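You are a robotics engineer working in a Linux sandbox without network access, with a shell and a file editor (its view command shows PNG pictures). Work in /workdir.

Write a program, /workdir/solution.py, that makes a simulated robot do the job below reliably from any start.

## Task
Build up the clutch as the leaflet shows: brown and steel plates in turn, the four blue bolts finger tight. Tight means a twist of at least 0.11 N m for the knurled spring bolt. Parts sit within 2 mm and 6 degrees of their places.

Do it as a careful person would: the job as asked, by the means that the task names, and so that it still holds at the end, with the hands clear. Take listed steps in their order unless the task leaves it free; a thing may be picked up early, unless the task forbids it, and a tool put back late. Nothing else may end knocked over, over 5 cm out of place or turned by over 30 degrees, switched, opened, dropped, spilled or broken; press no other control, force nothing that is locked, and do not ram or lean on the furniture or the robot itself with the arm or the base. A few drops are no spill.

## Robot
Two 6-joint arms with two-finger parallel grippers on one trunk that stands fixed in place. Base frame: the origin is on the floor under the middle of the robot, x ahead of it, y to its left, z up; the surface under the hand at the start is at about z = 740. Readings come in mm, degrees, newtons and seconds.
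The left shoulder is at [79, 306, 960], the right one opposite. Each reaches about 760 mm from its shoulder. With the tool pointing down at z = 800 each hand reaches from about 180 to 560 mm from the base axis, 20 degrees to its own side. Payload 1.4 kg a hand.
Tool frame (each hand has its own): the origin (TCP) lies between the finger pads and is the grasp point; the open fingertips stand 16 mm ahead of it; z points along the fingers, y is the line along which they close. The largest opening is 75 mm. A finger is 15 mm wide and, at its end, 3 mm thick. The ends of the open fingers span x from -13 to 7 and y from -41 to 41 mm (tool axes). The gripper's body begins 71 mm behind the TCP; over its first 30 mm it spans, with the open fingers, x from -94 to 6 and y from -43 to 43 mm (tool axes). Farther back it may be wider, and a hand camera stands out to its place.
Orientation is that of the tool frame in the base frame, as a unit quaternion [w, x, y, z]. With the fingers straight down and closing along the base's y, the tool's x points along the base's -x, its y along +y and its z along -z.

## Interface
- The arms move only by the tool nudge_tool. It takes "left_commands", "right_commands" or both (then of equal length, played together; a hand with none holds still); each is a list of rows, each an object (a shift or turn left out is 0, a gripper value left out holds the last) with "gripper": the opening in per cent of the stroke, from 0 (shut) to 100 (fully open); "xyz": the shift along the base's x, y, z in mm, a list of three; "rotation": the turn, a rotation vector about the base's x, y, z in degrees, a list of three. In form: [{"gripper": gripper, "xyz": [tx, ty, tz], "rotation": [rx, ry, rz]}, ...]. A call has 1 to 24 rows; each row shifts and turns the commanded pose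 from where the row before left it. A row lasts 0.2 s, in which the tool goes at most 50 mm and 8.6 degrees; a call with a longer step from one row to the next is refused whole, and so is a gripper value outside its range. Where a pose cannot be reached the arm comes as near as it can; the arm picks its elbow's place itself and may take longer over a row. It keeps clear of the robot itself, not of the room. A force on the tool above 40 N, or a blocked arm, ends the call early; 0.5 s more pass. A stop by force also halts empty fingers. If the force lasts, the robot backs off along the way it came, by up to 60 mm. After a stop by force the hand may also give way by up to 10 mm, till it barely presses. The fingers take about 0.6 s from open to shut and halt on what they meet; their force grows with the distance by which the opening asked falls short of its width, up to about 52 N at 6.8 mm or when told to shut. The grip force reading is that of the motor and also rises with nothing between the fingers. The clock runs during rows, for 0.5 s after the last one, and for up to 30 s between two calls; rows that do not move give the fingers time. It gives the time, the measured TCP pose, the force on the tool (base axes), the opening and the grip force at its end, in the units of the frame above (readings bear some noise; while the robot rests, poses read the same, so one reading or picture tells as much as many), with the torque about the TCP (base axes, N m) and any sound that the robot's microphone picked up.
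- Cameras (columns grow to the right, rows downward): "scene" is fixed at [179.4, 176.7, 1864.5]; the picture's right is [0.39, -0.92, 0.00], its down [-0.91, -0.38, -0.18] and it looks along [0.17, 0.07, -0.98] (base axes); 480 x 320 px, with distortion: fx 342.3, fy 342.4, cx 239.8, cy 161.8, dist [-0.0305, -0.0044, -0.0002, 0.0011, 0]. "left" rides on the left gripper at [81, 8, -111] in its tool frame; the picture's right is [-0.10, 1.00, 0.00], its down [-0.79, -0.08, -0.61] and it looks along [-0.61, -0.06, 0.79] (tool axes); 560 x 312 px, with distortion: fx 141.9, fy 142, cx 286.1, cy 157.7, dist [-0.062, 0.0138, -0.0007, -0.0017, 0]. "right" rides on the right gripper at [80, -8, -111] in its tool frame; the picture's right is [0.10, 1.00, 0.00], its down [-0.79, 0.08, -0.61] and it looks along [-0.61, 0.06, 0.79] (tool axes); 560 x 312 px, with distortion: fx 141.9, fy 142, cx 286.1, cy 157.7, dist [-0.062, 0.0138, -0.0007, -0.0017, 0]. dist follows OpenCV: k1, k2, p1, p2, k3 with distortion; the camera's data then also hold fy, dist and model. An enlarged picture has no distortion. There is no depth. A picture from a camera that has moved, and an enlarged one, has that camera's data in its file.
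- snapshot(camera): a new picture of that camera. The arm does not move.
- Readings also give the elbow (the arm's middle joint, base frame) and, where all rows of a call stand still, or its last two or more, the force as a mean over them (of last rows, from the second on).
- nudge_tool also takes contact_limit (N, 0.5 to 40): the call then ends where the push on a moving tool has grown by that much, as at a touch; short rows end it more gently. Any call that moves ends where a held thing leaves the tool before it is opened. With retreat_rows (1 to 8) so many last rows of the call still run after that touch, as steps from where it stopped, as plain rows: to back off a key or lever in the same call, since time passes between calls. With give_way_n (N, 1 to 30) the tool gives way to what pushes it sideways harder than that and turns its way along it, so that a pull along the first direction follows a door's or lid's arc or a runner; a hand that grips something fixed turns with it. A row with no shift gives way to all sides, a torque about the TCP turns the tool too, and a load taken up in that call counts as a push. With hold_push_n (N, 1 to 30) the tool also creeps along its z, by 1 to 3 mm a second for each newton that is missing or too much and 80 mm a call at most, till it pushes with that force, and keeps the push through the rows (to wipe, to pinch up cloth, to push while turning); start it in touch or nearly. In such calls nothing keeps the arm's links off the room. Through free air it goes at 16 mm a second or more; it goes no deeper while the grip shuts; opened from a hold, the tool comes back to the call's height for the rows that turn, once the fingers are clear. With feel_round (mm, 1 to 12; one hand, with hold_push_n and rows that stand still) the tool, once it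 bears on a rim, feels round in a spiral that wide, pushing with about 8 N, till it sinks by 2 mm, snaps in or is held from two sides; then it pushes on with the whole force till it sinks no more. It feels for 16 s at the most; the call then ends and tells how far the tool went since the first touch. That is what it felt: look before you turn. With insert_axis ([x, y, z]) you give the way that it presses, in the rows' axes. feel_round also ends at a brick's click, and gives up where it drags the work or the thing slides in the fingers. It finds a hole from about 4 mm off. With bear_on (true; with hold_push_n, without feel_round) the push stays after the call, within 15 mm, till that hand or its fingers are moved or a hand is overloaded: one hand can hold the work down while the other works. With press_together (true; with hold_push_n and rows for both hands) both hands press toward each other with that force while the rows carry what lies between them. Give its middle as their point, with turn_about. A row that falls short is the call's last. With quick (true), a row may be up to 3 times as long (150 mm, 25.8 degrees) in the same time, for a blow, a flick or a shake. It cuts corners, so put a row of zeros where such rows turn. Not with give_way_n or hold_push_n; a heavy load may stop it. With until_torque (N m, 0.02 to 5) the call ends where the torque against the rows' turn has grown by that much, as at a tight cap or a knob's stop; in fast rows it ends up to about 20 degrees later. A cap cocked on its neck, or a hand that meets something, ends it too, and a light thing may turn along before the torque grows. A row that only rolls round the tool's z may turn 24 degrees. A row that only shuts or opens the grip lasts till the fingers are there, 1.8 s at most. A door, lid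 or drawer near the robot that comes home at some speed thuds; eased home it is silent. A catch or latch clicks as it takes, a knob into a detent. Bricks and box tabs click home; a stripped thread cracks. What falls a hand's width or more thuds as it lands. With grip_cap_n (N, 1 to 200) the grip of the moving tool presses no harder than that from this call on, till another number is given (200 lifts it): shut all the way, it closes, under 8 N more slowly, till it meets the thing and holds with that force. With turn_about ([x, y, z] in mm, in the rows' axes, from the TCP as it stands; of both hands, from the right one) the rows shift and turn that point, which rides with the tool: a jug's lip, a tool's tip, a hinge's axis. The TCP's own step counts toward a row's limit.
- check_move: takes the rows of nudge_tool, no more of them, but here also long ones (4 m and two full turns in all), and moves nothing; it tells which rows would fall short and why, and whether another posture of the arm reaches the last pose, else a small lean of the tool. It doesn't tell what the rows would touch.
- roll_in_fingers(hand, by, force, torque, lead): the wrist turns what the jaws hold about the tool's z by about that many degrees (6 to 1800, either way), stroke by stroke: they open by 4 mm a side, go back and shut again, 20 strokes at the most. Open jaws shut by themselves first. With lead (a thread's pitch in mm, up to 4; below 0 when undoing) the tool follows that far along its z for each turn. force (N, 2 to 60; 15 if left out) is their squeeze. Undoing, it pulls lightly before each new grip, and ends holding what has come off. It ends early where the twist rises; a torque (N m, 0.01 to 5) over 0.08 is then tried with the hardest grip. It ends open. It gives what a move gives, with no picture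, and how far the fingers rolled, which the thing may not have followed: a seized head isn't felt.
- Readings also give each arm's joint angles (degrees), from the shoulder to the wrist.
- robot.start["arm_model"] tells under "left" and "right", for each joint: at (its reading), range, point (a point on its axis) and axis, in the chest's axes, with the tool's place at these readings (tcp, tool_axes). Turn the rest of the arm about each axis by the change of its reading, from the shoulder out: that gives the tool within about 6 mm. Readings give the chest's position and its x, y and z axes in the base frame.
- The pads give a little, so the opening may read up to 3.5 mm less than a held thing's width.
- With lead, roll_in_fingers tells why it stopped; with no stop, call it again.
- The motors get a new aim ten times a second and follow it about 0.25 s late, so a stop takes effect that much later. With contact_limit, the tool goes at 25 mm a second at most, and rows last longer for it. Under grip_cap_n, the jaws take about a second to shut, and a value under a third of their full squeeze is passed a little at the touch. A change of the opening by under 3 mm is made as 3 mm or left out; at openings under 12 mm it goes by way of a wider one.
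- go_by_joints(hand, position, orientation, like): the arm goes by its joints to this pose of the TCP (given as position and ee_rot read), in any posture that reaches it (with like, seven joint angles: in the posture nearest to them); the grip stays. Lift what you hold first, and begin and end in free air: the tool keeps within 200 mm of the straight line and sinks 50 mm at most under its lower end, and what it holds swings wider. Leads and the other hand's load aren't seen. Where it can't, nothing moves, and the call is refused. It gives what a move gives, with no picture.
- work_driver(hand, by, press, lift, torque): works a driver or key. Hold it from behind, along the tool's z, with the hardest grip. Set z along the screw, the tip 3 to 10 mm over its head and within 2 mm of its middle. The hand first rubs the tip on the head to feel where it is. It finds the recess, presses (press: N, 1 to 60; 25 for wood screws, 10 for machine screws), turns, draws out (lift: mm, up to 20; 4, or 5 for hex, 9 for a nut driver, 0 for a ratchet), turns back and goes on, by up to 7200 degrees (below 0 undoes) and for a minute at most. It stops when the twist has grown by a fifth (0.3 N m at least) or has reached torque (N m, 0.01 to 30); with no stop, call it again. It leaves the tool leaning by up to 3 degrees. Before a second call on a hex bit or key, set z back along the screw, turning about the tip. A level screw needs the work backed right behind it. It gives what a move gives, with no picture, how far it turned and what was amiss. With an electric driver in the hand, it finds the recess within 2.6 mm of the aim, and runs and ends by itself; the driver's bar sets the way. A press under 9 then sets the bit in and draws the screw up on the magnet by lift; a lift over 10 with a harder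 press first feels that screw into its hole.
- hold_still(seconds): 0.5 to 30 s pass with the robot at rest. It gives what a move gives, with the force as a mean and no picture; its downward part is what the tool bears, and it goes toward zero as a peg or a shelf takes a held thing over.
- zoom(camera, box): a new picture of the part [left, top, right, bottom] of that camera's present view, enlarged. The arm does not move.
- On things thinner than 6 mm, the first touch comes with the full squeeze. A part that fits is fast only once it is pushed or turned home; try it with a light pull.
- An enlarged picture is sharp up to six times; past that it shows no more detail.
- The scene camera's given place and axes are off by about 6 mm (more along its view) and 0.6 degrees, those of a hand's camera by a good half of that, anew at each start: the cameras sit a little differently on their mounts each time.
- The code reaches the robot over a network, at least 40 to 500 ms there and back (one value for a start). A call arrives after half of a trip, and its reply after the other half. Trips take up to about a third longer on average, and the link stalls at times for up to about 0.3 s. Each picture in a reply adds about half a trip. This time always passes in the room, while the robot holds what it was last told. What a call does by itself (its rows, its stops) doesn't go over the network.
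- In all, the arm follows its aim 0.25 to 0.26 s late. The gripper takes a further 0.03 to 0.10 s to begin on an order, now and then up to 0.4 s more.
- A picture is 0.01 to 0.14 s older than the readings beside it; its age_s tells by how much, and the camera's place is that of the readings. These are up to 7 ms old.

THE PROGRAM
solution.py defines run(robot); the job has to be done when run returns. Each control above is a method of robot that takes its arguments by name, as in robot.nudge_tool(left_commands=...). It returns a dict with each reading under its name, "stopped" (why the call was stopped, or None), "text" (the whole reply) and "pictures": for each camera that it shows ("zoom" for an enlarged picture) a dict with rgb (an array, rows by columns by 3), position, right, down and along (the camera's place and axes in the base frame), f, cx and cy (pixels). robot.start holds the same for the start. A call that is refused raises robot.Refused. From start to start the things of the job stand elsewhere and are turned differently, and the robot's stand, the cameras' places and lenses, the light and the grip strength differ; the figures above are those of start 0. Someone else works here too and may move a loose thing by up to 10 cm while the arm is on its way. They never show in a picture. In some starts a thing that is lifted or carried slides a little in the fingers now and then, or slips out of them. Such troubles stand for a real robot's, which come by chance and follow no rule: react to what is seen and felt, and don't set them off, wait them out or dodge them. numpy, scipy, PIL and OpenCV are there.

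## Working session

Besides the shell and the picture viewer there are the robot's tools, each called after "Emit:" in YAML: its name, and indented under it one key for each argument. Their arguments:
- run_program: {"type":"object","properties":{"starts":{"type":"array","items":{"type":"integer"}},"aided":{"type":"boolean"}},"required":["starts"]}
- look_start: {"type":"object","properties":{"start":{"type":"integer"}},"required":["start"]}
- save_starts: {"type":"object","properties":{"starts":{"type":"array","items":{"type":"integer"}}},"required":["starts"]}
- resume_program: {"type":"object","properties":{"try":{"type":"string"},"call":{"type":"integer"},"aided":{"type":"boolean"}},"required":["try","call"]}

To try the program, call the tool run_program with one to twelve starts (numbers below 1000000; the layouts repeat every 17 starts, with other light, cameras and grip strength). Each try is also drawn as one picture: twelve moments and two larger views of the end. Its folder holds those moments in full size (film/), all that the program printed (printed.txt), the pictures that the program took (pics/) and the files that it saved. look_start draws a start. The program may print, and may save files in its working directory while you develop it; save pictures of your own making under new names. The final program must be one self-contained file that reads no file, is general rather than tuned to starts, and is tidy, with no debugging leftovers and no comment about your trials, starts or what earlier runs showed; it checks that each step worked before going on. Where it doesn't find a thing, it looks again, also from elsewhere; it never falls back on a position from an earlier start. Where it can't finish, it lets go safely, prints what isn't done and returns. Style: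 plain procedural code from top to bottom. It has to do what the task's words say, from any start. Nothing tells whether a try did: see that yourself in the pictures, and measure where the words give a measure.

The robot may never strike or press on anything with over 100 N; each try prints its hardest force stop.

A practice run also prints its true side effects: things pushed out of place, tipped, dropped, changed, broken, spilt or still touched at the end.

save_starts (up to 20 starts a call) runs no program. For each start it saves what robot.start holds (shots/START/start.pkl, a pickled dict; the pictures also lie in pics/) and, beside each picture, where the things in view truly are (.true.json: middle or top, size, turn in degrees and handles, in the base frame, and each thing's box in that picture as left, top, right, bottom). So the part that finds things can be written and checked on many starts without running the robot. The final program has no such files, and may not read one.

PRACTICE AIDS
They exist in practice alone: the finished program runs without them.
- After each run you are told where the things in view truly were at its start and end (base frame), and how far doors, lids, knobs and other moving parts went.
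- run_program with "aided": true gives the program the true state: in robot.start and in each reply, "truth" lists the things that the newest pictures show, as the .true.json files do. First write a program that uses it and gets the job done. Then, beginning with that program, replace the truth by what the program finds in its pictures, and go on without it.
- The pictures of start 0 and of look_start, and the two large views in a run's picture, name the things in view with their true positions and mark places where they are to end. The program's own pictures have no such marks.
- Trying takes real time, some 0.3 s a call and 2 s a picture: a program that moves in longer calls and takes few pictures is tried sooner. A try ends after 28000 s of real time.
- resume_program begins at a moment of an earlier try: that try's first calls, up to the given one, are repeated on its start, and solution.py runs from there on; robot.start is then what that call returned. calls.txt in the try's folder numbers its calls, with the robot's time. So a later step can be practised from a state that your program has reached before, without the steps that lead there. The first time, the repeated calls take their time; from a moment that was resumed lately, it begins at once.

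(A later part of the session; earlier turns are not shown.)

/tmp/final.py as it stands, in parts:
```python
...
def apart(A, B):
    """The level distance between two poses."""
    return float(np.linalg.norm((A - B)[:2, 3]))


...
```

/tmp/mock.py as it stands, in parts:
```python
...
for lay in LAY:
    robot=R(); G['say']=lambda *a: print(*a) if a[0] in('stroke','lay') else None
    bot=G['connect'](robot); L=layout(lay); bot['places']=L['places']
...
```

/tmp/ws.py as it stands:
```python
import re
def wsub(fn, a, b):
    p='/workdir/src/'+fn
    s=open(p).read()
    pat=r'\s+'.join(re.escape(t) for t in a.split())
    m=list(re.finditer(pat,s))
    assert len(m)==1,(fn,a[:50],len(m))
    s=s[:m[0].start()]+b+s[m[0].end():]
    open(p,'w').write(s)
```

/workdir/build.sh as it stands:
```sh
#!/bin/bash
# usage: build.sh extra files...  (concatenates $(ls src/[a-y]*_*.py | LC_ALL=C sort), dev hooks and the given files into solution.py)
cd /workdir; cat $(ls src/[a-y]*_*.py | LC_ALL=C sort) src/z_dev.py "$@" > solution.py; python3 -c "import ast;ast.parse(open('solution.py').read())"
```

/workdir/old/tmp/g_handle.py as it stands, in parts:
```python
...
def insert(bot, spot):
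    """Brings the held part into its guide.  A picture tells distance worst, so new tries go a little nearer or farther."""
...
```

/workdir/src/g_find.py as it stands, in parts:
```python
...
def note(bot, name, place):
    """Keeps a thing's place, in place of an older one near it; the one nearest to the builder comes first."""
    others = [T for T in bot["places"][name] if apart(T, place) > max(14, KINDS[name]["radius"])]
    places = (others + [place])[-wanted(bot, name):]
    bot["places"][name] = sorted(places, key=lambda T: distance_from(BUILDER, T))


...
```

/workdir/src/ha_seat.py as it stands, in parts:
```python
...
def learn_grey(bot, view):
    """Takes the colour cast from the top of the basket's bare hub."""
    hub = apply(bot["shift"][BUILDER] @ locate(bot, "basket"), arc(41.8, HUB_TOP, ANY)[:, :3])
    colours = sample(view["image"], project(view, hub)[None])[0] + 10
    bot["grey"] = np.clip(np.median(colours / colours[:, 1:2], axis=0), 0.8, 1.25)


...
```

```bash
cd /workdir && sed -n 140,420p src/h_handle.py
```

```text
            "grasp": grasp_pose(part, heading, lean, side),
            "pivot": polar(side * part["offset"], heading + 90, part["touch"])}


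def basket_target(bot, part, spot):
    return {"place": locate(bot, "basket") @ flat(*spot, part["mouth"]), "landmark": "basket", "need": part["need"],
            "extra": part["extra"], "tolerance": part["tolerance"], "rails": False, "guided": True}


def landmark_for(bot, place):
    """The basket or the green tray, whichever stands nearer to a place."""
    return min([name for name in LANDMARKS if bot["places"][name]],
               key=lambda name: apart(bot["places"][name][0], place))


def noted_parts(bot):
    return [(name, T) for name in KINDS if "width" in KINDS[name] for T in bot["places"][name]]


def free_places(bot, names):
    """Where parts of these kinds were taken away and nothing stands now, by kinds and the nearest first."""
    return [T for name in names
            for other, T in sorted(bot["vacated"], key=lambda entry: distance_from(BUILDER, entry[1]))
            if other == name and all(apart(T, taken) > KINDS[name]["radius"] + 12 for _, taken in noted_parts(bot))]


def stands_for(bot, part, names):
    """Targets for setting a part down upright.  The pressure plate is narrower underneath than the rails are long."""
    places = [flat(*T[:3, 3]) @ (flat(-20, 0, 0, 45) if part["name"] == "pressure plate" else np.eye(4))
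              for T in free_places(bot, names)]
    return [{"place": T, "landmark": landmark_for(bot, T), "need": -5.0, "extra": 3.5, "tolerance": 3.5,
             "rails": part["offset"] > 0, "guided": False} for T in places]


def clearings(bot):
    """Places with a bare floor: the lane between the brown plates' rails, and where pusher and springs stood."""
    rails = [T[:2, 3] for name, T in bot["vacated"] if name == "brown plate"]
    lane = [flat(*(np.min(rails, axis=0) + np.max(rails, axis=0)) / 2 - [nearer, 0], TABLE + 4)
            for nearer in LANE if len(rails) > 3]
    return lane + [flat(*T[:2, 3], TABLE + 4) for T in free_places(bot, ["pusher", "spring"])[:3]]


def floor_costs(bot, hand):
    """How awkward it is to touch the floor, by clearing, heading and lean.  Only the lane is roomy."""
    sites = [site_at(bot, hand, place, 36.0, noted_parts(bot)) for place in clearings(bot)]
    costs = {(k, heading, lean): site_cost(hand, site["pose"] @ grasp_pose(FINGERTIPS, heading, lean), site)
             + 60 * (k >= len(LANE)) + 5 * k
             for k, site in enumerate(sites) for heading in range(0, 360, 15) for lean in FLOOR_LEANS}
    return {key: cost for key, cost in costs.items() if cost < OUT_OF_REACH}


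def plan_laying(part, axis, costs, builder_costs):
    """Where and how to lay down a part whose axis points this way in the hand, so that the builder can take it again
    for the basket: the pusher upright, the others on their sides.  Gives (cost, clearing, heading, lean)."""
    options, on_side = [(np.inf, 0, 0, 0)], part["name"] in REVERSIBLE + ["bolt"]
    for lean in FLOOR_LEANS:
        pointing = tool_rotation(0, lean) @ axis
        tilt, turn = np.degrees(np.arccos(np.clip(pointing[2], -1, 1))), 15 * round(bearing_of(pointing) / 15)
        for (k, heading, _), cost in [entry for entry in costs.items() if entry[0][2] == lean]:
            ends = [(k, (heading + turn + end) % 360, FLOOR_LEANS[0])
                    for end in (0, 180 * (part["name"] in REVERSIBLE))]
            onward = min(builder_costs.get(key, 400.0) for key in ends) if on_side else 0.0
            options.append((cost + onward + 6 * abs(tilt - 90 * on_side), k, heading, lean))
    return min(options)


def plan_turning(bot, hand, part, place, things):
    """The easiest grip, across it or by its ends, to take a fallen small part to a clearing, or None."""
    costs, builder_costs = floor_costs(bot, hand), floor_costs(bot, BUILDER)
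    along, tilt, plans = bearing_of(place[:3, 2]), tilt_of(place), []
    grips = [(part, [along, along + 180] if 15 < tilt < 165 else range(0, 360, 15))]
    if abs(tilt - 90) < 12 and part["name"] != "pusher":
        ends = {"width": part["top"] - part["low"], "touch": (part["top"] + part["low"]) / 2, "squeeze": 15}
        grips.append(({**part, **ends}, [along + 90, along - 90]))
    for gripped, headings in grips:
        site, point = source_site(bot, hand, gripped, place, things), apply(place, [0, 0, gripped["touch"]])
        depth = {"tip": -np.clip(point[2] - site["floor"], 1.0, part["radius"] + 1), "touch": 0.0, "offset": 0.0}
        for lean, heading in [(lean, heading) for lean in FLOOR_LEANS for heading in headings]:
            grasp = inv(place) @ frame(point) @ grasp_pose(depth, heading, lean)
            cost = site_cost(hand, site["pose"] @ grasp, site)
            cost += 2 * max(0, 7 - lean) + 0.5 * lean + 40 * (gripped is not part)
            if cost < OUT_OF_REACH:
                plans.append({"cost": cost + plan_laying(part, grasp[2, :3], costs, builder_costs)[0], "hand": hand,
                              "part": gripped, "site": site, "target": None, "grasp": grasp,
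                              "pivot": np.array([0, 0, gripped["touch"]])})
    return min([plan for plan in plans if plan["cost"] < np.inf], key=lambda plan: plan["cost"], default=None)


def choose_route(bot, part, place, things, target, far):
    """Which hand takes the part, with which grip and where to: the builder to the basket if that is easy, else either
    hand to a nearer place.  A small part that has tipped over goes to a clearing first, where there is room to take it
    from the side."""
    nearer = np.inf if part["fallen"] else distance_from(BUILDER, place) - 30
    best, any_stand = [[stand for stand in stands_for(bot, part, names)
                        if distance_from(BUILDER, stand["place"]) < nearer]
                       for names in (part["stands"][:1], part["stands"])]
    any_stand.sort(key=lambda stand: part["fallen"] and distance_from(BUILDER, stand["place"]) > EASY_REACH)
    routes = [(HELPER, stand) for stand in best[:2] if far] + [(BUILDER, target)]
    routes += [(hand, stand) for stand in any_stand for hand in SIDE]
    turnings = [(hand, None) for hand in SIDE if part["fallen"] and part["name"] in SMALL_PARTS]
    cramped = tilt_of(place) > 70 and all(apart(place, clearing) > 40 for clearing in clearings(bot))
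    for choices in (turnings * cramped + routes, turnings):
        plans = []
        for hand, goal in choices:
            plan = (plan_grasp(bot, hand, part, place, things, goal) if goal
                    else plan_turning(bot, hand, part, place, things))
            plans += [(site_cost(hand, plan["site"]["pose"] @ plan["grasp"], plan["site"]), plan)] if plan else []
            if plans and plans[-1][0] < OUT_OF_REACH / 2:
                break
        if plans:
            say('plan', *[(plan['hand'], part['name'], plan['target'] and plan['target']['place'][:3, 3].round().tolist(), 'w', plan['part']['width'], 'head', round(heading_of(plan['site']['pose'] @ plan['grasp'])), 'lean', round(180 - tilt_of(plan['site']['pose'] @ plan['grasp'])), round(180 - tilt_of(plan['grasp'])), 'cost', round(strain), round(plan['cost'])) for strain, plan in [min(plans, key=lambda entry: entry[0])]][0])
            return min(plans, key=lambda entry: entry[0])[1]
    rule_out(bot, part, place)
    raise RuntimeError(f"the {part['name']} is out of reach")


# ---------------------------------------------------------------- steering by pictures
# A sighting is the tool's goal as the newest picture shows it, the way up from there, and the tool's point that counts.

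def miss_of(bot, hand, seen):
    """How far the hand is from a sighted goal: sideways (a vector), above it, and turned."""
    here = bot["pose"][hand]
    miss = apply(here, seen["point"]) - apply(seen["goal"], seen["point"])
    above = float(miss @ seen["up"])
    return miss - above * seen["up"], above, angle_between(here, seen["goal"])


def way_again(bot, hand, seen, height, clear):
    """Legs that rise to `clear` over the goal and come down to `height` over it.  Small misses are partly chance,
    so they are only partly made up for."""
    here, up = bot["pose"][hand], seen["up"]
    aside, above, turn = miss_of(bot, hand, seen)
    R = seen["goal"][:3, :3] if turn > 1.2 else here[:3, :3]
    point = apply(here, seen["point"])
    for miss in (aside, (above - height) * up):
        point = point - miss * np.clip(0.4 + np.linalg.norm(miss) / 6, 0.55, 1.0)
    legs = [(raised(here, clear - above, up), 12)] if clear - above > 2 else []
    return legs + way_down(hand, frame(point - R @ seen["point"], R), max(clear - height, 13.0), up)


def steer(bot, hand, sight, height, clear, tolerance, heights, angle=2.0, ground=0.0):
    """Comes down again and again till a picture shows the hand at `height` over the goal, or resting on something
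    within `ground` over that.  Gives that sighting."""
    pressed, blocked = 0.0, 0
    for attempt in range(12):
        seen = sight()
        aside, above, turn = miss_of(bot, hand, seen)
        say('   steer', height, 'aside', rot(2, -heading_of(seen['goal'])) @ aside, 'above', above, 'turn', turn, 'pressed', pressed)
        slack = 1 + 0.15 * max(0, attempt - 3)
        down = heights[0] * slack < above - height < max(heights[1] * slack, ground * (pressed > 0))
        if down and np.linalg.norm(aside) < tolerance * slack and turn < angle * slack:
            return seen
        if pressed > 6 and not down and above - height < 14:
            raise RuntimeError("the hand comes down on something")
        far = np.linalg.norm(aside) > 6 or turn > 5
        legs = way_again(bot, hand, seen, max(height, clear) if far else above if down and pressed else height, clear)
        move(bot, hand, legs)
        short = (bot["pose"][hand] - legs[-1][0])[:3, 3] @ seen["up"]
        pressed = pressed + min(short, 4.0) if short > 1.5 else pressed * (down and short > -1.5)
        blocked += fell_short(bot)
        if blocked > 2:
            raise RuntimeError("the hand can't get to its goal")
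    raise RuntimeError("the hand doesn't settle at its goal")


# ---------------------------------------------------------------- picking

def part_outline(part, pose, extra=0.0):
    return outline(pose, part["radius"] + extra, part["low"] - extra / 2, part["top"] + extra / 2)


def play_in_fingers(part, pose, pivot):
    """Information matrix of a gripped part's pose: it mostly pivots between the pads or slides along its axis."""
    pads = inv(pose) @ frame(apply(pose, pivot))
    moves = np.array([log6(pads @ exp6(0.01 * unit) @ inv(pads)) / 0.01 for unit in np.eye(6)]).T
    loose = part["loose"]
    spread = moves @ np.diag(np.array([loose, 0.3, loose, 3 * loose, part["pitch"], 3 * loose]) ** 2) @ moves.T
    return np.linalg.inv(spread + np.diag([0, 0, 0.7 ** 2, 0, 0, 2.0 ** 2]))


def check_held(bot, hand, view=None):
    """Finds how the held part sits in the fingers.  Once that is known, a jump needs a clearly better fit."""
    held, tool = bot["held"][hand], bot["pose"][hand]
    shape, guess = held["part"]["bare"], tool @ held["pose"]
    view = view or look(bot, hand, part_outline(held["part"], guess, 5))
    view = {**view, "hidden": covering(bot, hand, with_held=False)}
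    starts = [(guess, (3,)), (guess, (9, 6))]
    starts += [(T, (9, 6)) for _, T in shifted_poses(view, visible(view, shape, guess), guess, 25)]
    fits = [refit(view, shape, T, held["play"], tool @ held["taken"], reaches) for T, reaches in starts]
    jumps = [np.linalg.norm((T - guess)[:3, 3]) > 1.2 or tilt_of(inv(guess) @ T) > 2 for T, _ in fits]
    pose, share = fits[np.argmax([share - 0.12 * (jump and held["seen"]) for (_, share), jump in zip(fits, jumps)])]
    draw(view, shape, pose, share, held["part"]["name"])
    if share > held["part"]["sure"] - 0.32:
        held["pose"], held["seen"] = inv(tool) @ pose, True
    say('   held', share, log6(inv(held['taken']) @ held['pose']), bot['opening'][hand])


def look_round(bot, hand, part, place):
    """From over a place: the part as it lies there, its place, the things round it, and whether it lies level."""
    name, small = part["name"], part["name"] in SMALL_PARTS
    landmark = landmark_for(bot, place) if part["fallen"] else "green tray" if small else None
    level = bool(landmark and see_landmark(bot, hand, landmark, 30))
    view = look(bot, hand, part_outline(part, bot["shift"][hand] @ place, 50 if small else 40))
    spots, back, things = spots_round(middle_of(part, place), 56 if small else 48), inv(bot["shift"][hand]), []
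    if part["fallen"]:
        rated = find_fallen(bot, hand, view, name, spots)
        rated.sort(key=lambda entry: -entry[0] - 0.25 * same_attitude(name, entry[2], place))
        found = [entry[1:] for entry in rated]
    else:
        names = SMALL_PARTS if small else [name]
        things = [(other, back @ T) for other, T in find(bot, hand, view, names, spots, name)]
        found = sorted([(part, T) for other, T in things if other == name], key=lambda entry: apart(entry[1], place))
    if not found:
        rule_out(bot, part, place)
        raise RuntimeError(f"the {name} is not where it was seen")
    part, seen = found[0]
    say('found', name, log6(inv(place) @ seen), tilt_of(seen), len(things), level)
    taken = [T for _, T in things] + [place] * (not part["fallen"])
    things += [(other, T) for other, T in noted_parts(bot)
               if other in SMALL_PARTS and all(apart(T, pose) > 14 for pose in taken)]
    level = level and tilt_of(seen) < (7 if part["fallen"] else 2.5)
    return part, seen, [(other, T) for other, T in things if T is not seen], level


def grip(bot, plan, things, level):
    """From over the part: comes down round it and grips it.  Gives the way up."""
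    hand, part, site, planned = plan["hand"], plan["part"], plan["site"], plan["site"]["pose"]
    shift, pose, grasp = inv(site["back"]), planned, plan["grasp"]
    things = [(name, shift @ T) for name, T in things]
    along_axis = tilt_of(site["back"] @ pose) < 50 and plan["target"] is not None
    up = pose[:3, 2] if along_axis else shift[:3, 2]
    to_floor = part["fallen"] and (part["top"] < 5 or sink_of(site, pose @ grasp) > -2.5)
    press = (part["press"] + min(len(site["failed"]), 3)) * to_floor
    if to_floor:
        grasp = inv(pose) @ raised(pose @ grasp, sink_of(site, pose @ grasp) * (part["top"] > 5) - press, up)
    clear = (part_outline(part, pose) @ up).max() - (fingertips(pose @ grasp, 0) @ up).min() + 5
    tumbled = part.get("tilt", 0) > 0
    level, slide = level or "tilt" in part, 5.0 if not tumbled else 0.5 if part["name"] == "push rod" else 2.0
    upright = shift[:3, 2] if level else pose[:3, 2]
    tilt = (0.15 if part["name"] == "bolt" else 0.6) if level else 4.0 if part["fallen"] else 1.5
    bot["failed grips"].append(site["back"] @ pose @ grasp)
    move(bot, hand, way_down(hand, raised(pose @ grasp, clear + 3, up), 13))

    def sight():
        nonlocal pose
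        expected = with_tilt(pose, upright, part.get("tilt", 0))
        for radius in (7, 21):
            view = {**look(bot, hand, part_outline(part, pose, radius)), "hidden": covering(bot, hand, others=things)}
            seen, share = search(view, part["shape"], pose, resting(expected, slide, tilt, 3), radius, (0,), 0.9,
                                 expected, not tumbled)
            draw(view, part["shape"], seen, share, part["name"])
            say('   part', share, log6(inv(expected) @ seen))
            if share > 0.4 - 0.07 * tumbled:
                pose = seen
                spin = 0.0 if part["period"] else yaw_of(inv(planned) @ pose)
                return {"goal": pose @ flat(0, 0, 0, -spin) @ grasp, "up": pose[:3, 2] if along_axis else up,
                        "point": [0, 0, FINGER_END]}
        raise RuntimeError(f"the {part['name']} is lost from sight")

    ground = 3 + 1.5 * press + part["radius"] * (to_floor and tumbled)
    seen = steer(bot, hand, sight, 0.0, clear, 1.6 + 0.8 * part["fallen"], (-1.5, 1.2),
                 2.0 + 2 * part["fallen"], ground)
    taken, pivot = inv(bot["pose"][hand]) @ pose, plan["pivot"]
    if play(bot, hand, [grip_row(0)], grip_cap_n=part["squeeze"]):
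        send(bot, hand, [grip_row(0)])
    say('grip', bot['opening'][hand], bot['reply'][hand + '_finger_force'], log6(plan['grasp'] @ taken))
    if not -5 < bot["opening"][hand] - part["width"] < 2:
        send(bot, hand, [grip_row(part["width"] + part["gap"])])
        raise RuntimeError(f"the fingers missed the {part['name']}")
    bot["failed grips"].pop()
    taken = frame([0, -apply(taken, pivot)[1], 0]) @ taken
    bot["held"][hand] = {"part": part, "pose": taken, "taken": taken, "play": play_in_fingers(part, taken, pivot),
                         "seen": False, "for basket": bool(plan["target"]) and plan["target"]["guided"],
                         "origin": bot["pose"][hand], "ways tried": 0}
    return seen["up"]


def pick(bot, part, place, target):
    """Takes the part at a place, by the route that suits what a close look shows.  Gives that plan."""
    name, noted = part["name"], place
    far = distance_from(BUILDER, place) > EASY_REACH + 65 * (name == "brown plate")
```

```bash
cd /workdir && sed -i 's/project(view, hub)\[None\])\[0\] + 10$/project(view, hub)[None])[0] + 10.0/' src/ha_seat.py && grep -n "10.0" src/ha_seat.py && sed -n 420,615p src/h_handle.py
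```

```text
23:    colours = sample(view["image"], project(view, hub)[None])[0] + 10.0
    far = distance_from(BUILDER, place) > EASY_REACH + 65 * (name == "brown plate")
    things, level, hand = [entry for entry in noted_parts(bot) if entry[0] in SMALL_PARTS], False, None
    for side in SIDE if name in SMALL_PARTS else ():
        bot["shift"][side] = bot["last shift"].get((side, landmark_for(bot, place)), bot["shift"][side])
    for turn in range(5):
        plan = choose_route(bot, part, place, things, target, far)
        goal = plan["site"]["pose"] @ plan["grasp"]
        top = part_outline(part, plan["site"]["pose"])[:, 2].max()
        hover = raised(goal, top - fingertips(goal, 0)[:, 2].min() + 45)
        opening = plan["part"]["width"] + part["gap"]
        if plan["hand"] == hand and (turn > 1 or angle_between(bot["pose"][hand], hover) < 15):
            break
        hand = plan["hand"]
        park(bot, OTHER[hand])
        travel(bot, hand, hover, opening)
        part, place, things, level = look_round(bot, hand, part, place)
    else:
        raise RuntimeError(f"neither hand gets at the {name}")
    here = bot["pose"][hand]
    if apart(here, hover) > 12 or angle_between(here, hover) > 25 or abs(bot["opening"][hand] - opening) > 3:
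        travel(bot, hand, hover, opening)
    up = grip(bot, plan, things, level)
    bot["loose"] = None
    if not part["fallen"]:
        forget(bot, name, place)
        origin = flat(*(place if level else noted)[:2, 3], TABLE + part["rest"])
        bot["vacated"] += [(name, origin)] * all(apart(origin, T) > part["radius"] + 10 for _, T in bot["vacated"])
    lift(bot, hand, 40, up)
    return plan


# ---------------------------------------------------------------- setting parts down

def see_target(bot, hand, target, radius=7):
    """Looks at the target's landmark.  Gives the picture if the held part is in it, too."""
    held = bot["held"][hand]
    near = apart(bot["places"][target["landmark"]][0], target["place"]) < 60
    more = part_outline(held["part"], bot["pose"][hand] @ held["pose"], 3) if near else np.zeros((0, 3))
    first = target["landmark"]
    others = [(other, 40) for other in LANDMARKS if other != first and not target["guided"]]
    for landmark, wider in [(first, 0), (first, 35)] + others:
        view = see_landmark(bot, hand, landmark, radius + wider, more)
        if view:
            target["landmark"] = landmark
            return view if near else None
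    raise RuntimeError(f"the {target['landmark']} is lost from sight")


def aim_at(bot, hand, target, offset=0.0):
    """The sighting that has the held part at the target, `offset` farther from the hand."""
    held, place = bot["held"][hand], bot["shift"][hand] @ target["place"]
    slant = max(0.0, tilt_of(inv(held["taken"]) @ held["pose"]) - held["part"]["slant"])
    goal = place @ flat(0, 0, 0, held["turn"]) @ inv(with_tilt(held["pose"], held["taken"][:3, 2], slant))
    return {"goal": frame(polar(offset, heading_of(goal))) @ goal, "up": place[:3, 2],
            "point": apply(held["pose"], [0, 0, held["part"]["low"]])}


def setting_costs(bot, hand, target):
    """How awkward it is to set the held part at the target, for each turn in which it fits there."""
    held = bot["held"][hand]
    return turn_costs(hand, target_site(bot, hand, held["part"], target), inv(held["pose"]),
                      held["part"]["period"] or 5)


def lower_in(bot, hand, target):
    """Lowers the held part step by step.  Tells whether it went in, and where the hand was last sent."""
    seen, need = aim_at(bot, hand, target), target["need"]
    sent, aimed = bot["pose"][hand], miss_of(bot, hand, seen)[1]
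    step = aimed + np.clip(need + 3, 0, 2.5)
    while True:
        lower = raised(sent, -step, seen["up"])
        move(bot, hand, [(lower, 2.5)], origin=sent)
        sent, aimed = lower, aimed - step
        see_target(bot, hand, target)
        above = miss_of(bot, hand, aim_at(bot, hand, target))[1]
        say('   lower', aimed, 'aside', rot(2, -heading_of(seen['goal'])) @ miss_of(bot, hand, aim_at(bot, hand, target))[0], 'above', above, bot['reply'][hand + '_wrist_force'])
        if above < -need or above - aimed > (3.5 if above > -1 else 5.5):
            return above < -need, sent
        step = np.clip(need + aimed + 1, 3, max(3, 3 - aimed))


def come_over(bot, hand, target, height):
    """Carries the held part to this height over the target, turned as is easiest there."""
    held = bot["held"][hand]
    part = held["part"]
    bot["shift"][hand] = bot["last shift"].get((hand, target["landmark"]), bot["shift"][hand])
    costs = setting_costs(bot, hand, target)
    held["turn"] = min(costs, key=costs.get)
    if costs[held["turn"]] == np.inf:
        raise RuntimeError(f"the {part['name']} can't be set as it is held")
    over = max(0, TABLE + POST_TOP - target["place"][2, 3] - part["low"]) + 25
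    say('bring', hand, held['part']['name'], held['turn'], costs[held['turn']], inverse(hand, aim_at(bot, hand, target)['goal']))
    travel(bot, hand, raised(aim_at(bot, hand, target)["goal"], over))
    see_target(bot, hand, target, 30)
    check_held(bot, hand)
    goal = aim_at(bot, hand, target)["goal"]
    move(bot, hand, [(raised(goal, over - 5), 12)] + way_down(hand, raised(goal, height), 13))


def bring(bot, hand, target):
    """Brings the held part into its guide.  A picture tells distance worst, so new tries go a little nearer or farther.
    Gives where the hand was last sent."""
    come_over(bot, hand, target, 12)
    for offset in (-0.2, -0.9, 0.8, 1.6, -1.7, 0.0, 2.5, -2.7, 3.8, -4.0):
        def sight():
            check_held(bot, hand, see_target(bot, hand, target))
            return aim_at(bot, hand, target, offset)

        seen = steer(bot, hand, sight, 3.5, 12.0, target["tolerance"], (-2.5, 2.5), 1.5)
        again = way_again(bot, hand, seen, 3.5, 12.0)
        entered, sent = lower_in(bot, hand, target)
        if entered:
            return sent
        move(bot, hand, again, origin=sent)
    raise RuntimeError(f"the {bot['held'][hand]['part']['name']} doesn't go in")


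def set_part(bot, hand, target):
    """Sets the held part at the target, lets go and lifts the hand off it."""
    part = bot["held"][hand]["part"]
    sent = bring(bot, hand, target)
    up = bot["shift"][hand][:3, 2]
    if target["extra"]:
        lower = raised(sent, -target["extra"], up)
        move(bot, hand, [(lower, 2.5)], origin=sent)
        sent = lower
    lose_hold(bot, hand)
    send(bot, hand, [grip_row(part["width"] + 3), STILL])
    lift(bot, hand, 55, up, sent)


def touch_down(bot, hand):
    """Lowers the hand till the held part or the fingers rest on something, and lets go."""
    width, sent = bot["held"][hand]["part"]["width"], bot["pose"][hand]
    unloaded = bot["reply"][hand + "_wrist_force"][2]
    for _ in range(26):
        lower = raised(sent, -2.5)
        move(bot, hand, [(lower, 1.3)], origin=sent)
        sent = lower
        say('   sink', (bot["pose"][hand] - sent)[:3, 3], bot['reply'][hand + '_wrist_force'])
        if (bot["pose"][hand] - sent)[2, 3] > 4.5 or bot["reply"][hand + "_wrist_force"][2] > max(unloaded, 1.0) + 6:
            break
    lose_hold(bot, hand)
    send(bot, hand, [grip_row(width + 8), STILL])
    lift(bot, hand, 60, origin=sent)


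def set_down(bot, hand, stand):
    """Sets the held part on a stand.  The pressure plate hides much of the landmark, so it is set down by feel, and so
    is any plate after a first try has failed."""
    held = bot["held"][hand]
    name = held["part"]["name"]
    if name == "pressure plate" or name not in SMALL_PARTS and held["ways tried"]:
        come_over(bot, hand, stand, 25)
        see_landmark(bot, hand, stand["landmark"], 12)
        move(bot, hand, way_down(hand, raised(aim_at(bot, hand, stand)["goal"], 12), 13))
        touch_down(bot, hand)
    else:
        set_part(bot, hand, stand)
    note(bot, name, stand["place"])
    bot["loose"] = None


def lay_down(bot, hand):
    """Lays the held part down in a clearing."""
    held = bot["held"][hand]
    cost, k, heading, lean = plan_laying(held["part"], held["pose"][:3, 2], floor_costs(bot, hand),
                                         floor_costs(bot, BUILDER))
    if cost == np.inf:
        raise RuntimeError(f"there is no room to lay the {held['part']['name']} down")
    place = clearings(bot)[k] @ grasp_pose(FINGERTIPS, heading, lean)
    lowest = min(lowest_of(held["part"], place @ held["pose"]), TABLE + 4)
    say('lay', hand, cost, k, place[:3, 3], heading, lean, tilt_of(place @ held['pose']), lowest - TABLE)
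    travel(bot, hand, bot["shift"][hand] @ raised(place, TABLE + 64 - lowest))
    see_landmark(bot, hand, landmark_for(bot, place), 45)
    move(bot, hand, way_down(hand, bot["shift"][hand] @ raised(place, TABLE + 30 - lowest), 20))
    touch_down(bot, hand)


def put_back(bot, hand):
    """Takes the held part back to where it was gripped."""
    origin = bot["held"][hand]["origin"]
    travel(bot, hand, raised(origin, 45))
    move(bot, hand, way_down(hand, raised(origin, 16), 20))
    touch_down(bot, hand)


def put_away(bot, hand):
    """Sets what the hand holds down where it can be taken again, each time in another way."""
    held, part = bot["held"][hand], bot["held"][hand]["part"]
    stands = [stand for stand in stands_for(bot, part, part["stands"])
              if min(setting_costs(bot, hand, stand).values()) < OUT_OF_REACH]
    ways = [partial(set_down, stand=stand) for stand in stands[:2]] + [lay_down, put_back]
    held["ways tried"] += 1
    park(bot, OTHER[hand])
    ways[(held["ways tried"] - 1) % len(ways)](bot, hand)
```

```bash
cd /workdir && sed "s/if a\[0\] in('stroke','lay')/if a[0] in('stroke','lay','plan')/" /tmp/mock.py > /tmp/mock2.py && ./build.sh && timeout 500 python3 /tmp/mock2.py 16 2>&1 | head -40; cat /tmp/p1.py | head -40
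```

```text
plan left brown plate [639.0, 27.0, 794.0] w 17.5 head 0 lean 48 48 cost 15 77
plan left brown plate [639.0, 27.0, 794.0] w 17.5 head 0 lean 48 48 cost 15 77
plan left steel plate [639.0, 27.0, 792.0] w 13.1 head -15 lean 48 48 cost 68 130
plan left steel plate [639.0, 27.0, 792.0] w 13.1 head -15 lean 48 48 cost 68 130
plan left brown plate [639.0, 27.0, 794.0] w 17.5 head 0 lean 48 48 cost 12 74
plan left brown plate [639.0, 27.0, 794.0] w 17.5 head 0 lean 48 48 cost 12 74
brown plate: mock
TROUBLE RuntimeError('mock')
brown plate: mock
TROUBLE RuntimeError('mock')
plan left brown plate [639.0, 27.0, 794.0] w 17.5 head 0 lean 48 48 cost 11 73
plan left brown plate [639.0, 27.0, 794.0] w 17.5 head 0 lean 48 48 cost 11 73
brown plate: mock
TROUBLE RuntimeError('mock')
brown plate: mock
TROUBLE RuntimeError('mock')
plan left brown plate [639.0, 27.0, 794.0] w 17.5 head 0 lean 48 48 cost 15 77
plan left brown plate [639.0, 27.0, 794.0] w 17.5 head 0 lean 48 48 cost 15 77
brown plate: mock
TROUBLE RuntimeError('mock')
steel plate: the steel plate is out of reach
TROUBLE RuntimeError('the steel plate is out of reach')
steel plate: the steel plate is out of reach
TROUBLE RuntimeError('the steel plate is out of reach')
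Traceback (most recent call last):
  File "/tmp/mock2.py", line 38, in <module>
    t=time.time(); G['build'](bot,(RuntimeError,)); print(lay,robot.n,time.time()-t)
                   ~~~~~~~~~~^^^^^^^^^^^^^^^^^^^^^
  File "j_main", line 92, in build
  File "j_main", line 66, in build_in
  File "j_main", line 21, in fetch
  File "ga_fallen", line 162, in whereabouts
  File "g_find", line 262, in survey_for
  File "g_find", line 240, in survey_table
  File "g_find", line 151, in survey
  File "f_look", line 75, in panorama
  File "f_look", line 48, in enlarged
AttributeError: 'R' object has no attribute 'zoom'
# offline route planning over layouts
import sys; sys.path.insert(0,'/workdir/tools')
from replay import *
G=load_all(); flat=G['flat']; K=G['KINDS']
def layout(s):
    t=[]
    for f in glob.glob('/workdir/shots/%d/pics/*.true.json'%s):
        u=json.load(open(f)); t=t+(u['things'] if isinstance(u,dict) else u)
    t=list({(x['name'],tuple(x['centre'][:2])):x for x in t}.values())
    c=lambda w:[np.array(x['centre'][:2]) for x in t if w in x['name'] and 'tray' not in x['name']]
    P=c('pusher')[0]; u=(P-c('washer')[0])/2; v=np.array([u[1],-u[0]])/52
    W={'basket':c('basket'),'brown plate':c('brown'),'steel plate':c('steel'),'pressure plate':c('red pres'),'push rod':[P+u],'pusher':[P],'needle bearing':[P-u],'washer':[P-2*u],
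       'spring':c('clutch spring'),'bolt':[P+u*(1-k)+44*v for k in range(4)],'green tray':[P-u/2+44*v]}
    if len(W['spring'])<4: W['spring'].append(P-2*u+88*v)
    yaw={'basket':[x for x in t if 'basket' in x['name']][0]['yaw']+90,'green tray':np.degrees(np.arctan2(v[1],v[0]))}
    pl={n:sorted([flat(*p,740+K[n]['rest'],yaw.get(n,0)) for p in W[n]],key=lambda T:G['distance_from']('left',T)) for n in W}
    return {'places':pl,'shift':{h:np.eye(4) for h in('left','right')},'solids':list(G['BASKET_SOLIDS']),'vacated':[],'failed grips':[],'mistaken':[],'pose':{h:flat(0,0,2000) for h in ('left','right')},'steps':list(G['STEPS'])}
def advance(bot):
    name,spot,height=bot['steps'].pop(0); bot['vacated'].append((name,bot['places'][name].pop(0)))
    bot['solids']+=[(spot,i,o,l+height,h+height) for _,i,o,l,h in K[name]['solids']]
if __name__=='__main__':
  for s in map(int,sys.argv[1:]):
    bot=layout(s); out=[]; t0=time.time()
    while bot['steps']:
        name,spot,h=bot['steps'][0]; part=K[name]; place=bot['places'][name][0]
        things=[e for e in G['noted_parts'](bot) if e[0] in G['SMALL_PARTS']]
        far=G['distance_from']('left',place)>635+65*(name=='brown plate')
        L=[]; G['say']=lambda *a:L.append(a)
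        try:
            p=G['choose_route'](bot,part,place,things,G['basket_target'](bot,part,spot),far); a=L[-1]
            out.append('%s%s%s:%d/%d/%d'%(name[:3],'R'*(a[1]=='right'),'>'*(not p['target']['guided']),a[9],a[-2],a[-1]))
        except RuntimeError as e: out.append(name[:3]+' NONE'); bot['places'][name].insert(0,place)
        advance(bot)
    print(s,'%.0fs'%(time.time()-t0),' '.join(out),flush=True)
```

```bash
cd /workdir && sed -n 1,140p src/h_handle.py; python3 /tmp/p1.py 16 4
```

```text
# ---------------------------------------------------------------- choosing a grip
# A site is where a part is taken or set: the part's pose there, the things round it, and how wide the fingers open.
# A target is where a part first meets its guide or its ground, the landmark to steer by, and how far to go on.

BLADE = np.c_[[FINGER_FRONT] * 2 + FINGER_BACK[::-1], np.zeros(7), [FINGER_DEPTHS[0], FINGER_END] + FINGER_DEPTHS[::-1]]
FINGERTIPS = {"tip": 0.0, "touch": 3.5, "offset": 0.0}
BODY_FACE = np.array([-44.0, 0.0, -71.0])
BODY_RADIUS = 50.0
BODY_RIM = np.array([BODY_FACE + polar(BODY_RADIUS, a, z) for a in range(0, 360, 30) for z in (0, -30)])
CAMERA_BODY = np.array([89.0, 0.0, -122.0])
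CAMERA_LENS = np.array([81.0, 0.0, -111.0])
TRUNK_FRONT = 195.0
OUT_OF_REACH = 500.0
EASY_REACH = 635.0
FLOOR_LEANS = range(-35, 50, 7)
LANE = (0, 55, 105)


def grasp_pose(part, heading, lean, side=1):
    """The tool's pose in the part's frame, with the middle of the pads' level chord on the part."""
    R = tool_rotation(heading, lean)
    outward, height = (BLADE @ R.T @ np.c_[polar(1, heading), [0, 0, 1]]).T
    lowest = height.argmin()
    level = height[lowest] + part["touch"] - part["tip"]
    middle = (np.interp(level, height[lowest::-1], outward[lowest::-1])
              + np.interp(level, height[lowest:], outward[lowest:])) / 2
    return frame(polar(side * part["offset"], heading + 90) - polar(middle, heading, height[lowest] - part["tip"]), R)


def fingertips(T, opening):
    """The corners of the fingers' ends."""
    return apply(T, [[x, side * (opening / 2 + 2), FINGER_END] for x in BLADE[1:3, 0] for side in (1, -1)])


def solid_points(T, solids):
    """Points on a thing's tubes."""
    points = [polar(outer, a, z) + [*centre, 0] for centre, _, outer, low, high in solids
              for a in np.arange(0, 360, max(5, 170 / outer)) for z in np.arange(high, low, -6)]
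    return apply(T, np.reshape(points, (-1, 3)))


def site_at(bot, hand, place, opening, things=(), **more):
    """The site at a place.  In the way are the basket, the green tray's rim and empty sockets, and the given things."""
    shift = bot["shift"][hand]
    solids = [(T, KINDS[name]["solids"]) for name, T in things]
    solids += [(flat(*T[:2, 3], TABLE), [((0, 0), 0, 8.5, 6, SOCKET_TOPS[name])]) for name, T in bot["vacated"]
               if name in SOCKET_TOPS]
    points = [solid_points(T, tubes) for T, tubes in solids if 8 < apart(T, place) < 190]
    points += [apply(T, tray_outline(67, 107, 12, 12, ANY, np.zeros(3))[:, :3]) for T in bot["places"]["green tray"]]
    points = np.vstack(points + [solid_points(locate(bot, "basket"), bot["solids"] + KINDS["basket"]["solids"][:1])])
    return {"pose": shift @ place, "back": inv(shift), "opening": opening, "rails": False, "floor": 0.0, "screens": [],
            "failed": [], "hover": [],
            "obstacles": apply(shift, points[np.linalg.norm(points - place[:3, 3], axis=1) < 190]), **more}


def source_site(bot, hand, part, place, things):
    """Plates lie on rails that run away from the robot, so the fingers have to close across them."""
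    shift = bot["shift"][hand]
    return site_at(bot, hand, place, part["width"] + part["gap"], things,
                   rails=part["offset"] > 0 and tilt_of(place) < 8,
                   floor=lowest_of(part, place) if part["fallen"] else 0.0,
                   marks=part_outline(part, shift @ place, 2),
                   screens=[(shift @ T, KINDS[name]["solids"]) for name, T in things
                            if 8 < apart(T, place) < 130 and name in SMALL_PARTS],
                   failed=[shift @ T for T in bot["failed grips"] if apart(T, place) < part["radius"] + 25],
                   hover=[T for T in [bot["pose"][hand]] if apart(T, shift @ place) < part["offset"] + 35])


def target_site(bot, hand, part, target):
    site = site_at(bot, hand, target["place"] @ flat(0, 0, -max(0, target["need"]) - target["extra"]),
                   part["width"] + 3, rails=target["rails"])
    return {**site, "obstacles": np.zeros((0, 3))} if part["offset"] else site


def sink_of(site, T):
    """How far the open fingers reach under the floor on which a fallen part lies."""
    return site["floor"] - fingertips(site["back"] @ T, site["opening"])[:, 2].min()


def reach_cost(hand, T):
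    """How awkward a tool pose is, counting the lift from it."""
    if abs(wrap(heading_of(T) - bearing_of(T[:3, 3], shoulder(hand)))) > 95:
        return np.inf
    margin = min(joint_margin(hand, T), joint_margin(hand, raised(T, max(30.0, CARRY_HEIGHT + 25 - T[2, 3]))))
    if margin < 0:
        return np.inf
    q = inverse(hand, T)
    front = min(apply(T, CAMERA_BODY)[0], apply(T, BODY_RIM)[:, 0].min() + 5)
    return (0.5 * abs(q[5]) + abs(q[4] - 90) + 10 * max(0.0, TRUNK_FRONT - front) + 4 * max(0.0, 70 - q[2])
            + 100 * max(0.0, 4 - margin))


def site_cost(hand, T, site):
    """How awkward a tool pose is at a site, with how near the hand and its camera come to other things."""
    cost, placed_tool = reach_cost(hand, T), site["back"] @ T
    if cost > OUT_OF_REACH:
        return np.inf
    sink = max(0.0, sink_of(site, T))
    underside = min(apply(placed_tool, CAMERA_BODY)[2] - 18, apply(placed_tool, BODY_RIM)[:, 2].min())
    if sink > 8 or underside + sink < TABLE + 17:
        return np.inf
    points = apply(inv(T), site["obstacles"])
    body = np.maximum(np.hypot(*(points - BODY_FACE)[:, :2].T) - BODY_RADIUS, points[:, 2] - BODY_FACE[2])
    clearance = np.minimum(np.linalg.norm(points - CAMERA_BODY, axis=1) - 18, body - 3).min(initial=99)
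    points = points[in_fingers(points, site["opening"], 5)]
    cost += sum(more for margin, more in ((0.5, 150), (2, 40), (3.5, 20), (5, 10))
                if clearance < margin or in_fingers(points, site["opening"], margin).any())
    cost += sum(120 * behind_solids(apply(inv(pose), site["marks"]), apply(inv(pose) @ T, CAMERA_LENS), solids).mean()
                for pose, solids in site["screens"])
    cost += sum(110 * np.exp(-apart(failed, T) / 60 - angle_between(failed, T) / 45) for failed in site["failed"])
    cost += sum(np.clip(0.5 * angle_between(hover, T) - 7, 0, 30) for hover in site["hover"])
    cost += 6 * max(0.0, TABLE + 12 - fingertips(placed_tool, 0)[:, 2].min() - sink) * (site["floor"] > 0)
    return cost + 15 * sink + 8 * site["rails"] * max(0.0, abs(wrap(heading_of(placed_tool), 180)) - 25)


def turn_costs(hand, site, grasp, step):
    return {turn: site_cost(hand, site["pose"] @ flat(0, 0, 0, turn) @ grasp, site) for turn in range(0, 360, step)}


def plan_grasp(bot, hand, part, place, things, target):
    """The easiest grip with which the hand can take the part at its place and set it at the target, or None."""
    first, step = part["headings"]
    either_end = part["name"] in REVERSIBLE and tilt_of(place) > 60
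    ends = [place, place @ frame((0, 0, part["top"]), rot(0, 180))] if either_end else [place]
    sources = [source_site(bot, hand, part, end, things) for end in ends]
    goal, plans = target_site(bot, hand, part, target), []
    for lean, side in [(lean, side) for lean in range(8, 57, 4) for side in ((1, -1) if part["offset"] else (1,))]:
        grasp = grasp_pose(part, first, lean, side)
        setting = turn_costs(hand, goal, grasp, step)
        for k, source in enumerate(sources) if min(setting.values()) < OUT_OF_REACH else ():
            for turn, cost in turn_costs(hand, source, grasp, step).items():
                cost += min(setting[other % 360] for other in range(turn, turn + 360, part["period"] or step))
                plans.append((cost + lean, lean, side, first + turn, k))
    cost, lean, side, heading, k = min(plans, default=[np.inf] * 5)
    if cost > OUT_OF_REACH + 150 * part["fallen"]:
        return None
    return {"cost": cost, "hand": hand, "part": part, "site": sources[k], "target": target,
            "grasp": grasp_pose(part, heading, lean, side),
16 7s bro:48/15/77 ste:48/68/130 bro:48/12/74 steR>:36/0/42 bro:48/11/73 steR>:8/0/13 bro:48/8/70 pus:48/1/100 pus:52/0/87 nee:48/10/117 was:48/17/134 preR>:32/8/63 spr:52/1/77 spr:52/18/102 spr:52/5/59 sprR>:52/13/67 bol:52/2/68 bol:52/3/57 bol:48/3/53 bol:52/2/105
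4 7s bro:48/18/74 ste:48/44/93 bro:48/42/98 steR>:8/8/19 bro:48/13/69 steR>:36/5/46 bro:48/37/93 pus:48/1/108 pus:48/2/122 nee:48/8/145 was:48/12/173 preR>:36/7/63 spr:52/10/97 spr:44/1/55 spr:52/1/67 spr:48/2/63 bol:52/1/79 bol:44/2/46 bol:52/3/65 bol:48/2/52
```

```bash
cd /workdir && python3 - <<'E'
s=open('/tmp/mock2.py').read()
s=s.replace("    t=time.time(); G['build']","""    cr=G['choose_route']
    def cr2(b,part,place,things,target,far):
        print('CR',part['name'],place[:3,3].round(),far,[(n,T[:2,3].round().tolist()) for n,T in b['vacated']],[(n[:3],T[:2,3].round().tolist()) for n,T in G['noted_parts'](b) if 'plate' in n],{h:b['pose'][h][:3,3].round().tolist() for h in ('left','right')})
        return cr(b,part,place,things,target,far)
    G['choose_route']=cr2
    t=time.time(); G['build']""")
open('/tmp/mock3.py','w').write(s)
E
timeout 500 python3 /tmp/mock3.py 16 2>&1 | grep -v "^plan" | head -40 | cut -c1-420; grep -n '"stands"\|stands=' src/d_shapes.py
```

```text
CR brown plate [505. 271. 751.] False [] [('bro', [505.0, 271.0]), ('bro', [508.0, 425.0]), ('bro', [659.0, 268.0]), ('bro', [662.0, 422.0]), ('ste', [473.0, -203.0]), ('ste', [627.0, -203.0]), ('ste', [473.0, -357.0]), ('pre', [627.0, -357.0])] {'left': [299.0, 398.0, 1006.0], 'right': [273.0, -4.0, 970.0]}
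CR brown plate [505. 271. 751.] False [] [('bro', [505.0, 271.0]), ('bro', [508.0, 425.0]), ('bro', [659.0, 268.0]), ('bro', [662.0, 422.0]), ('ste', [473.0, -203.0]), ('ste', [627.0, -203.0]), ('ste', [473.0, -357.0]), ('pre', [627.0, -357.0])] {'left': [498.0, 215.0, 815.0], 'right': [110.0, -586.0, 930.0]}
CR steel plate [ 473. -203.  751.] True [('brown plate', [505.0, 271.0])] [('bro', [508.0, 425.0]), ('bro', [659.0, 268.0]), ('bro', [662.0, 422.0]), ('ste', [473.0, -203.0]), ('ste', [627.0, -203.0]), ('ste', [473.0, -357.0]), ('pre', [627.0, -357.0])] {'left': [597.0, -11.0, 861.0], 'right': [110.0, -586.0, 930.0]}
CR steel plate [ 473. -203.  751.] True [('brown plate', [505.0, 271.0])] [('bro', [508.0, 425.0]), ('bro', [659.0, 268.0]), ('bro', [662.0, 422.0]), ('ste', [473.0, -203.0]), ('ste', [627.0, -203.0]), ('ste', [473.0, -357.0]), ('pre', [627.0, -357.0])] {'left': [480.0, -151.0, 814.0], 'right': [110.0, -586.0, 930.0]}
CR brown plate [508. 425. 751.] False [('brown plate', [505.0, 271.0]), ('steel plate', [473.0, -203.0])] [('bro', [508.0, 425.0]), ('bro', [659.0, 268.0]), ('bro', [662.0, 422.0]), ('ste', [627.0, -203.0]), ('ste', [473.0, -357.0]), ('pre', [627.0, -357.0])] {'left': [642.0, 80.0, 861.0], 'right': [110.0, -586.0, 930.0]}
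CR brown plate [508. 425. 751.] False [('brown plate', [505.0, 271.0]), ('steel plate', [473.0, -203.0])] [('bro', [508.0, 425.0]), ('bro', [659.0, 268.0]), ('bro', [662.0, 422.0]), ('ste', [627.0, -203.0]), ('ste', [473.0, -357.0]), ('pre', [627.0, -357.0])] {'left': [501.0, 369.0, 815.0], 'right': [110.0, -586.0, 930.0]}
brown plate: mock
TROUBLE RuntimeError('mock')
brown plate: mock
TROUBLE RuntimeError('mock')
CR brown plate [659. 268. 751.] False [('brown plate', [505.0, 271.0]), ('steel plate', [473.0, -203.0]), ('brown plate', [508.0, 425.0])] [('bro', [659.0, 268.0]), ('bro', [662.0, 422.0]), ('bro', [473.0, -203.0]), ('ste', [627.0, -203.0]), ('ste', [473.0, -357.0]), ('pre', [627.0, -357.0])] {'left': [428.0, -238.0, 772.0], 'right': [110.0, -586.0, 930.0]}
CR brown plate [659. 268. 751.] False [('brown plate', [505.0, 271.0]), ('steel plate', [473.0, -203.0]), ('brown plate', [508.0, 425.0])] [('bro', [659.0, 268.0]), ('bro', [662.0, 422.0]), ('bro', [473.0, -203.0]), ('ste', [627.0, -203.0]), ('ste', [473.0, -357.0]), ('pre', [627.0, -357.0])] {'left': [652.0, 212.0, 815.0], 'right': [110.0, -586.0, 930.0]}
brown plate: mock
TROUBLE RuntimeError('mock')
brown plate: mock
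TROUBLE RuntimeError('mock')
CR brown plate [505. 271. 751.] False [('brown plate', [505.0, 271.0]), ('steel plate', [473.0, -203.0]), ('brown plate', [508.0, 425.0]), ('brown plate', [659.0, 268.0])] [('bro', [505.0, 271.0]), ('bro', [662.0, 422.0]), ('bro', [473.0, -203.0]), ('ste', [627.0, -203.0]), ('ste', [473.0, -357.0]), ('pre', [627.0, -357.0])] {'left': [498.0, 215.0, 772.0], 'right': [110.0, -586.0, 930.0]}
CR brown plate [505. 271. 751.] False [('brown plate', [505.0, 271.0]), ('steel plate', [473.0, -203.0]), ('brown plate', [508.0, 425.0]), ('brown plate', [659.0, 268.0])] [('bro', [505.0, 271.0]), ('bro', [662.0, 422.0]), ('bro', [473.0, -203.0]), ('ste', [627.0, -203.0]), ('ste', [473.0, -357.0]), ('pre', [627.0, -357.0])] {'left': [498.0, 215.0, 815.0], 'right': [110.0, -586.0, 930.0]}
brown plate: mock
TROUBLE RuntimeError('mock')
CR steel plate [ 627. -203.  751.] True [('brown plate', [505.0, 271.0]), ('steel plate', [473.0, -203.0]), ('brown plate', [508.0, 425.0]), ('brown plate', [659.0, 268.0])] [('bro', [662.0, 422.0]), ('bro', [473.0, -203.0]), ('ste', [627.0, -203.0]), ('ste', [473.0, -357.0]), ('pre', [627.0, -357.0])] {'left': [597.0, -11.0, 861.0], 'right': [110.0, -586.0, 930.0]}
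steel plate: the steel plate is out of reach
TROUBLE RuntimeError('the steel plate is out of reach')
CR steel plate [ 473. -357.  751.] True [('brown plate', [505.0, 271.0]), ('steel plate', [473.0, -203.0]), ('brown plate', [508.0, 425.0]), ('brown plate', [659.0, 268.0])] [('bro', [662.0, 422.0]), ('bro', [473.0, -203.0]), ('ste', [473.0, -357.0]), ('pre', [627.0, -357.0])] {'left': [110.0, 586.0, 930.0], 'right': [110.0, -586.0, 930.0]}
steel plate: the steel plate is out of reach
TROUBLE RuntimeError('the steel plate is out of reach')
Traceback (most recent call last):
  File "/tmp/mock3.py", line 43, in <module>
    t=time.time(); G['build'](bot,(RuntimeError,)); print(lay,robot.n,time.time()-t)
                   ~~~~~~~~~~^^^^^^^^^^^^^^^^^^^^^
  File "j_main", line 92, in build
  File "j_main", line 66, in build_in
  File "j_main", line 21, in fetch
  File "ga_fallen", line 162, in whereabouts
  File "g_find", line 262, in survey_for
  File "g_find", line 240, in survey_table
  File "g_find", line 151, in survey
  File "f_look", line 75, in panorama
  File "f_look", line 48, in enlarged
AttributeError: 'R' object has no attribute 'zoom'
248:            "offset": 0.0, "headings": (0, 5), "loose": 1.0, "pitch": 3.0, "extra": 0.0, "tolerance": 0.9, "stands": [],
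252:PLATE = {"tolerance": 1.3, "stands": ["steel plate", "brown plate"], "tilts": (0, 13, 25, 35, 44)}
253:RING = {"gap": 11.0, "loose": 0.7, "slant": 8.0, "stands": ["needle bearing"], "tilts": (0, 28, 45)}
267:            bare=pusher_shape, sure=0.75, stands=["pusher"], tilts=(0, 55, 123, 180)),
276:            period=90, yaws=range(0, 90, 10), stands=PLATE["stands"], tilts=(0, 14, 27)),
279:            yaws=range(0, 360, 60), sure=0.66, stands=["pusher"]),
```

```bash
cd /workdir && sed -n 128,166p src/ga_fallen.py && python3 - <<'E'
import sys; sys.path.insert(0,'/tmp')
from ws import wsub
wsub('/workdir/src/h_handle.py','''    note(bot, name, stand["place"])
    bot["loose"] = None''','''    note(bot, name, stand["place"])
    bot["places"][name].sort(key=lambda T: apart(T, stand["place"]))
    bot["loose"] = None''')
E
grep -n "def set_down" -A18 src/h_handle.py
```

```text
def seek_fallen(bot, name, points, radius):
    """Looks round these points for a part that lies about: with the scene camera, then with the hands from one side
    after another.  Gives the part and its place."""
    for hand in SIDE:
        park(bot, hand)
    spots = spots_round(np.mean(points, axis=0), 500)
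    spots = spots[np.linalg.norm(spots[:, None, :2] - points, axis=2).min(1) < radius]
    camera, view, found = "scene", panorama(bot, "scene", spots), []
    if view and name in SMALL_PARTS and radius < 300:
        spots = spots[changed(bot, view, spots)]
    for point in [None] + [point + aside for aside in [(0, 0), (40, 110), (40, -110)] for point in points]:
        if point is not None:
            camera = BUILDER if distance_from(BUILDER, flat(*point, 0)) < 640 else HELPER
            watch_from(bot, camera, point)
            if not see_landmark(bot, camera, "basket", 45):
                see_landmark(bot, camera, "green tray", 45)
            view = panorama(bot, camera, apply(bot["shift"][camera], spots)) if len(spots) else None
        for rating, part, place in find_fallen(bot, camera, view, name, spots) if view else []:
            doubt = 0.15 * sum(other == name and apart(T, place) < 14 for other, T in bot["mistaken"])
            found.append((rating - doubt - np.linalg.norm(place[:2, 3] - points, axis=1).min() / 2500, part, place))
        found.sort(key=lambda entry: -entry[0])
        if found and found[0][0] > (0.55 if name == "spring" else 0.68):
            break
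    if not found or found[0][0] < 0.38:
        raise RuntimeError(f"the {name} is not to be found")
    return found[0][1:]


def whereabouts(bot, name, troubles):
    """The next part of this kind and its place.  One that has left the fingers has to be found before any other."""
    if bot["loose"] is not None:
        return seek_fallen(bot, name, bot["loose"][None, :2], min(170 + 25 * troubles, 320))
    if survey_for(bot, name):
        return KINDS[name], bot["places"][name][0]
    last_seen = [T for other, T in bot["vacated"] + bot["mistaken"] if other == name][-2:]
    points = [T[:2, 3] for T in last_seen + bot["places"]["green tray"] + [locate(bot, "basket")]]
    return seek_fallen(bot, name, np.array(points), 200)
567:def set_down(bot, hand, stand):
568-    """Sets the held part on a stand.  The pressure plate hides much of the landmark, so it is set down by feel, and so
569-    is any plate after a first try has failed."""
570-    held = bot["held"][hand]
571-    name = held["part"]["name"]
572-    if name == "pressure plate" or name not in SMALL_PARTS and held["ways tried"]:
573-        come_over(bot, hand, stand, 25)
574-        see_landmark(bot, hand, stand["landmark"], 12)
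575-        move(bot, hand, way_down(hand, raised(aim_at(bot, hand, stand)["goal"], 12), 13))
576-        touch_down(bot, hand)
577-    else:
578-        set_part(bot, hand, stand)
579-    note(bot, name, stand["place"])
580-    bot["loose"] = None
581-
582-
583-def lay_down(bot, hand):
584-    """Lays the held part down in a clearing."""
585-    held = bot["held"][hand]Traceback (most recent call last):
  File "<stdin>", line 3, in <module>
  File "/tmp/ws.py", line 4, in wsub
    s=open(p).read()
      ~~~~^^^
FileNotFoundError: [Errno 2] No such file or directory: '/workdir/src//workdir/src/h_handle.py'
```

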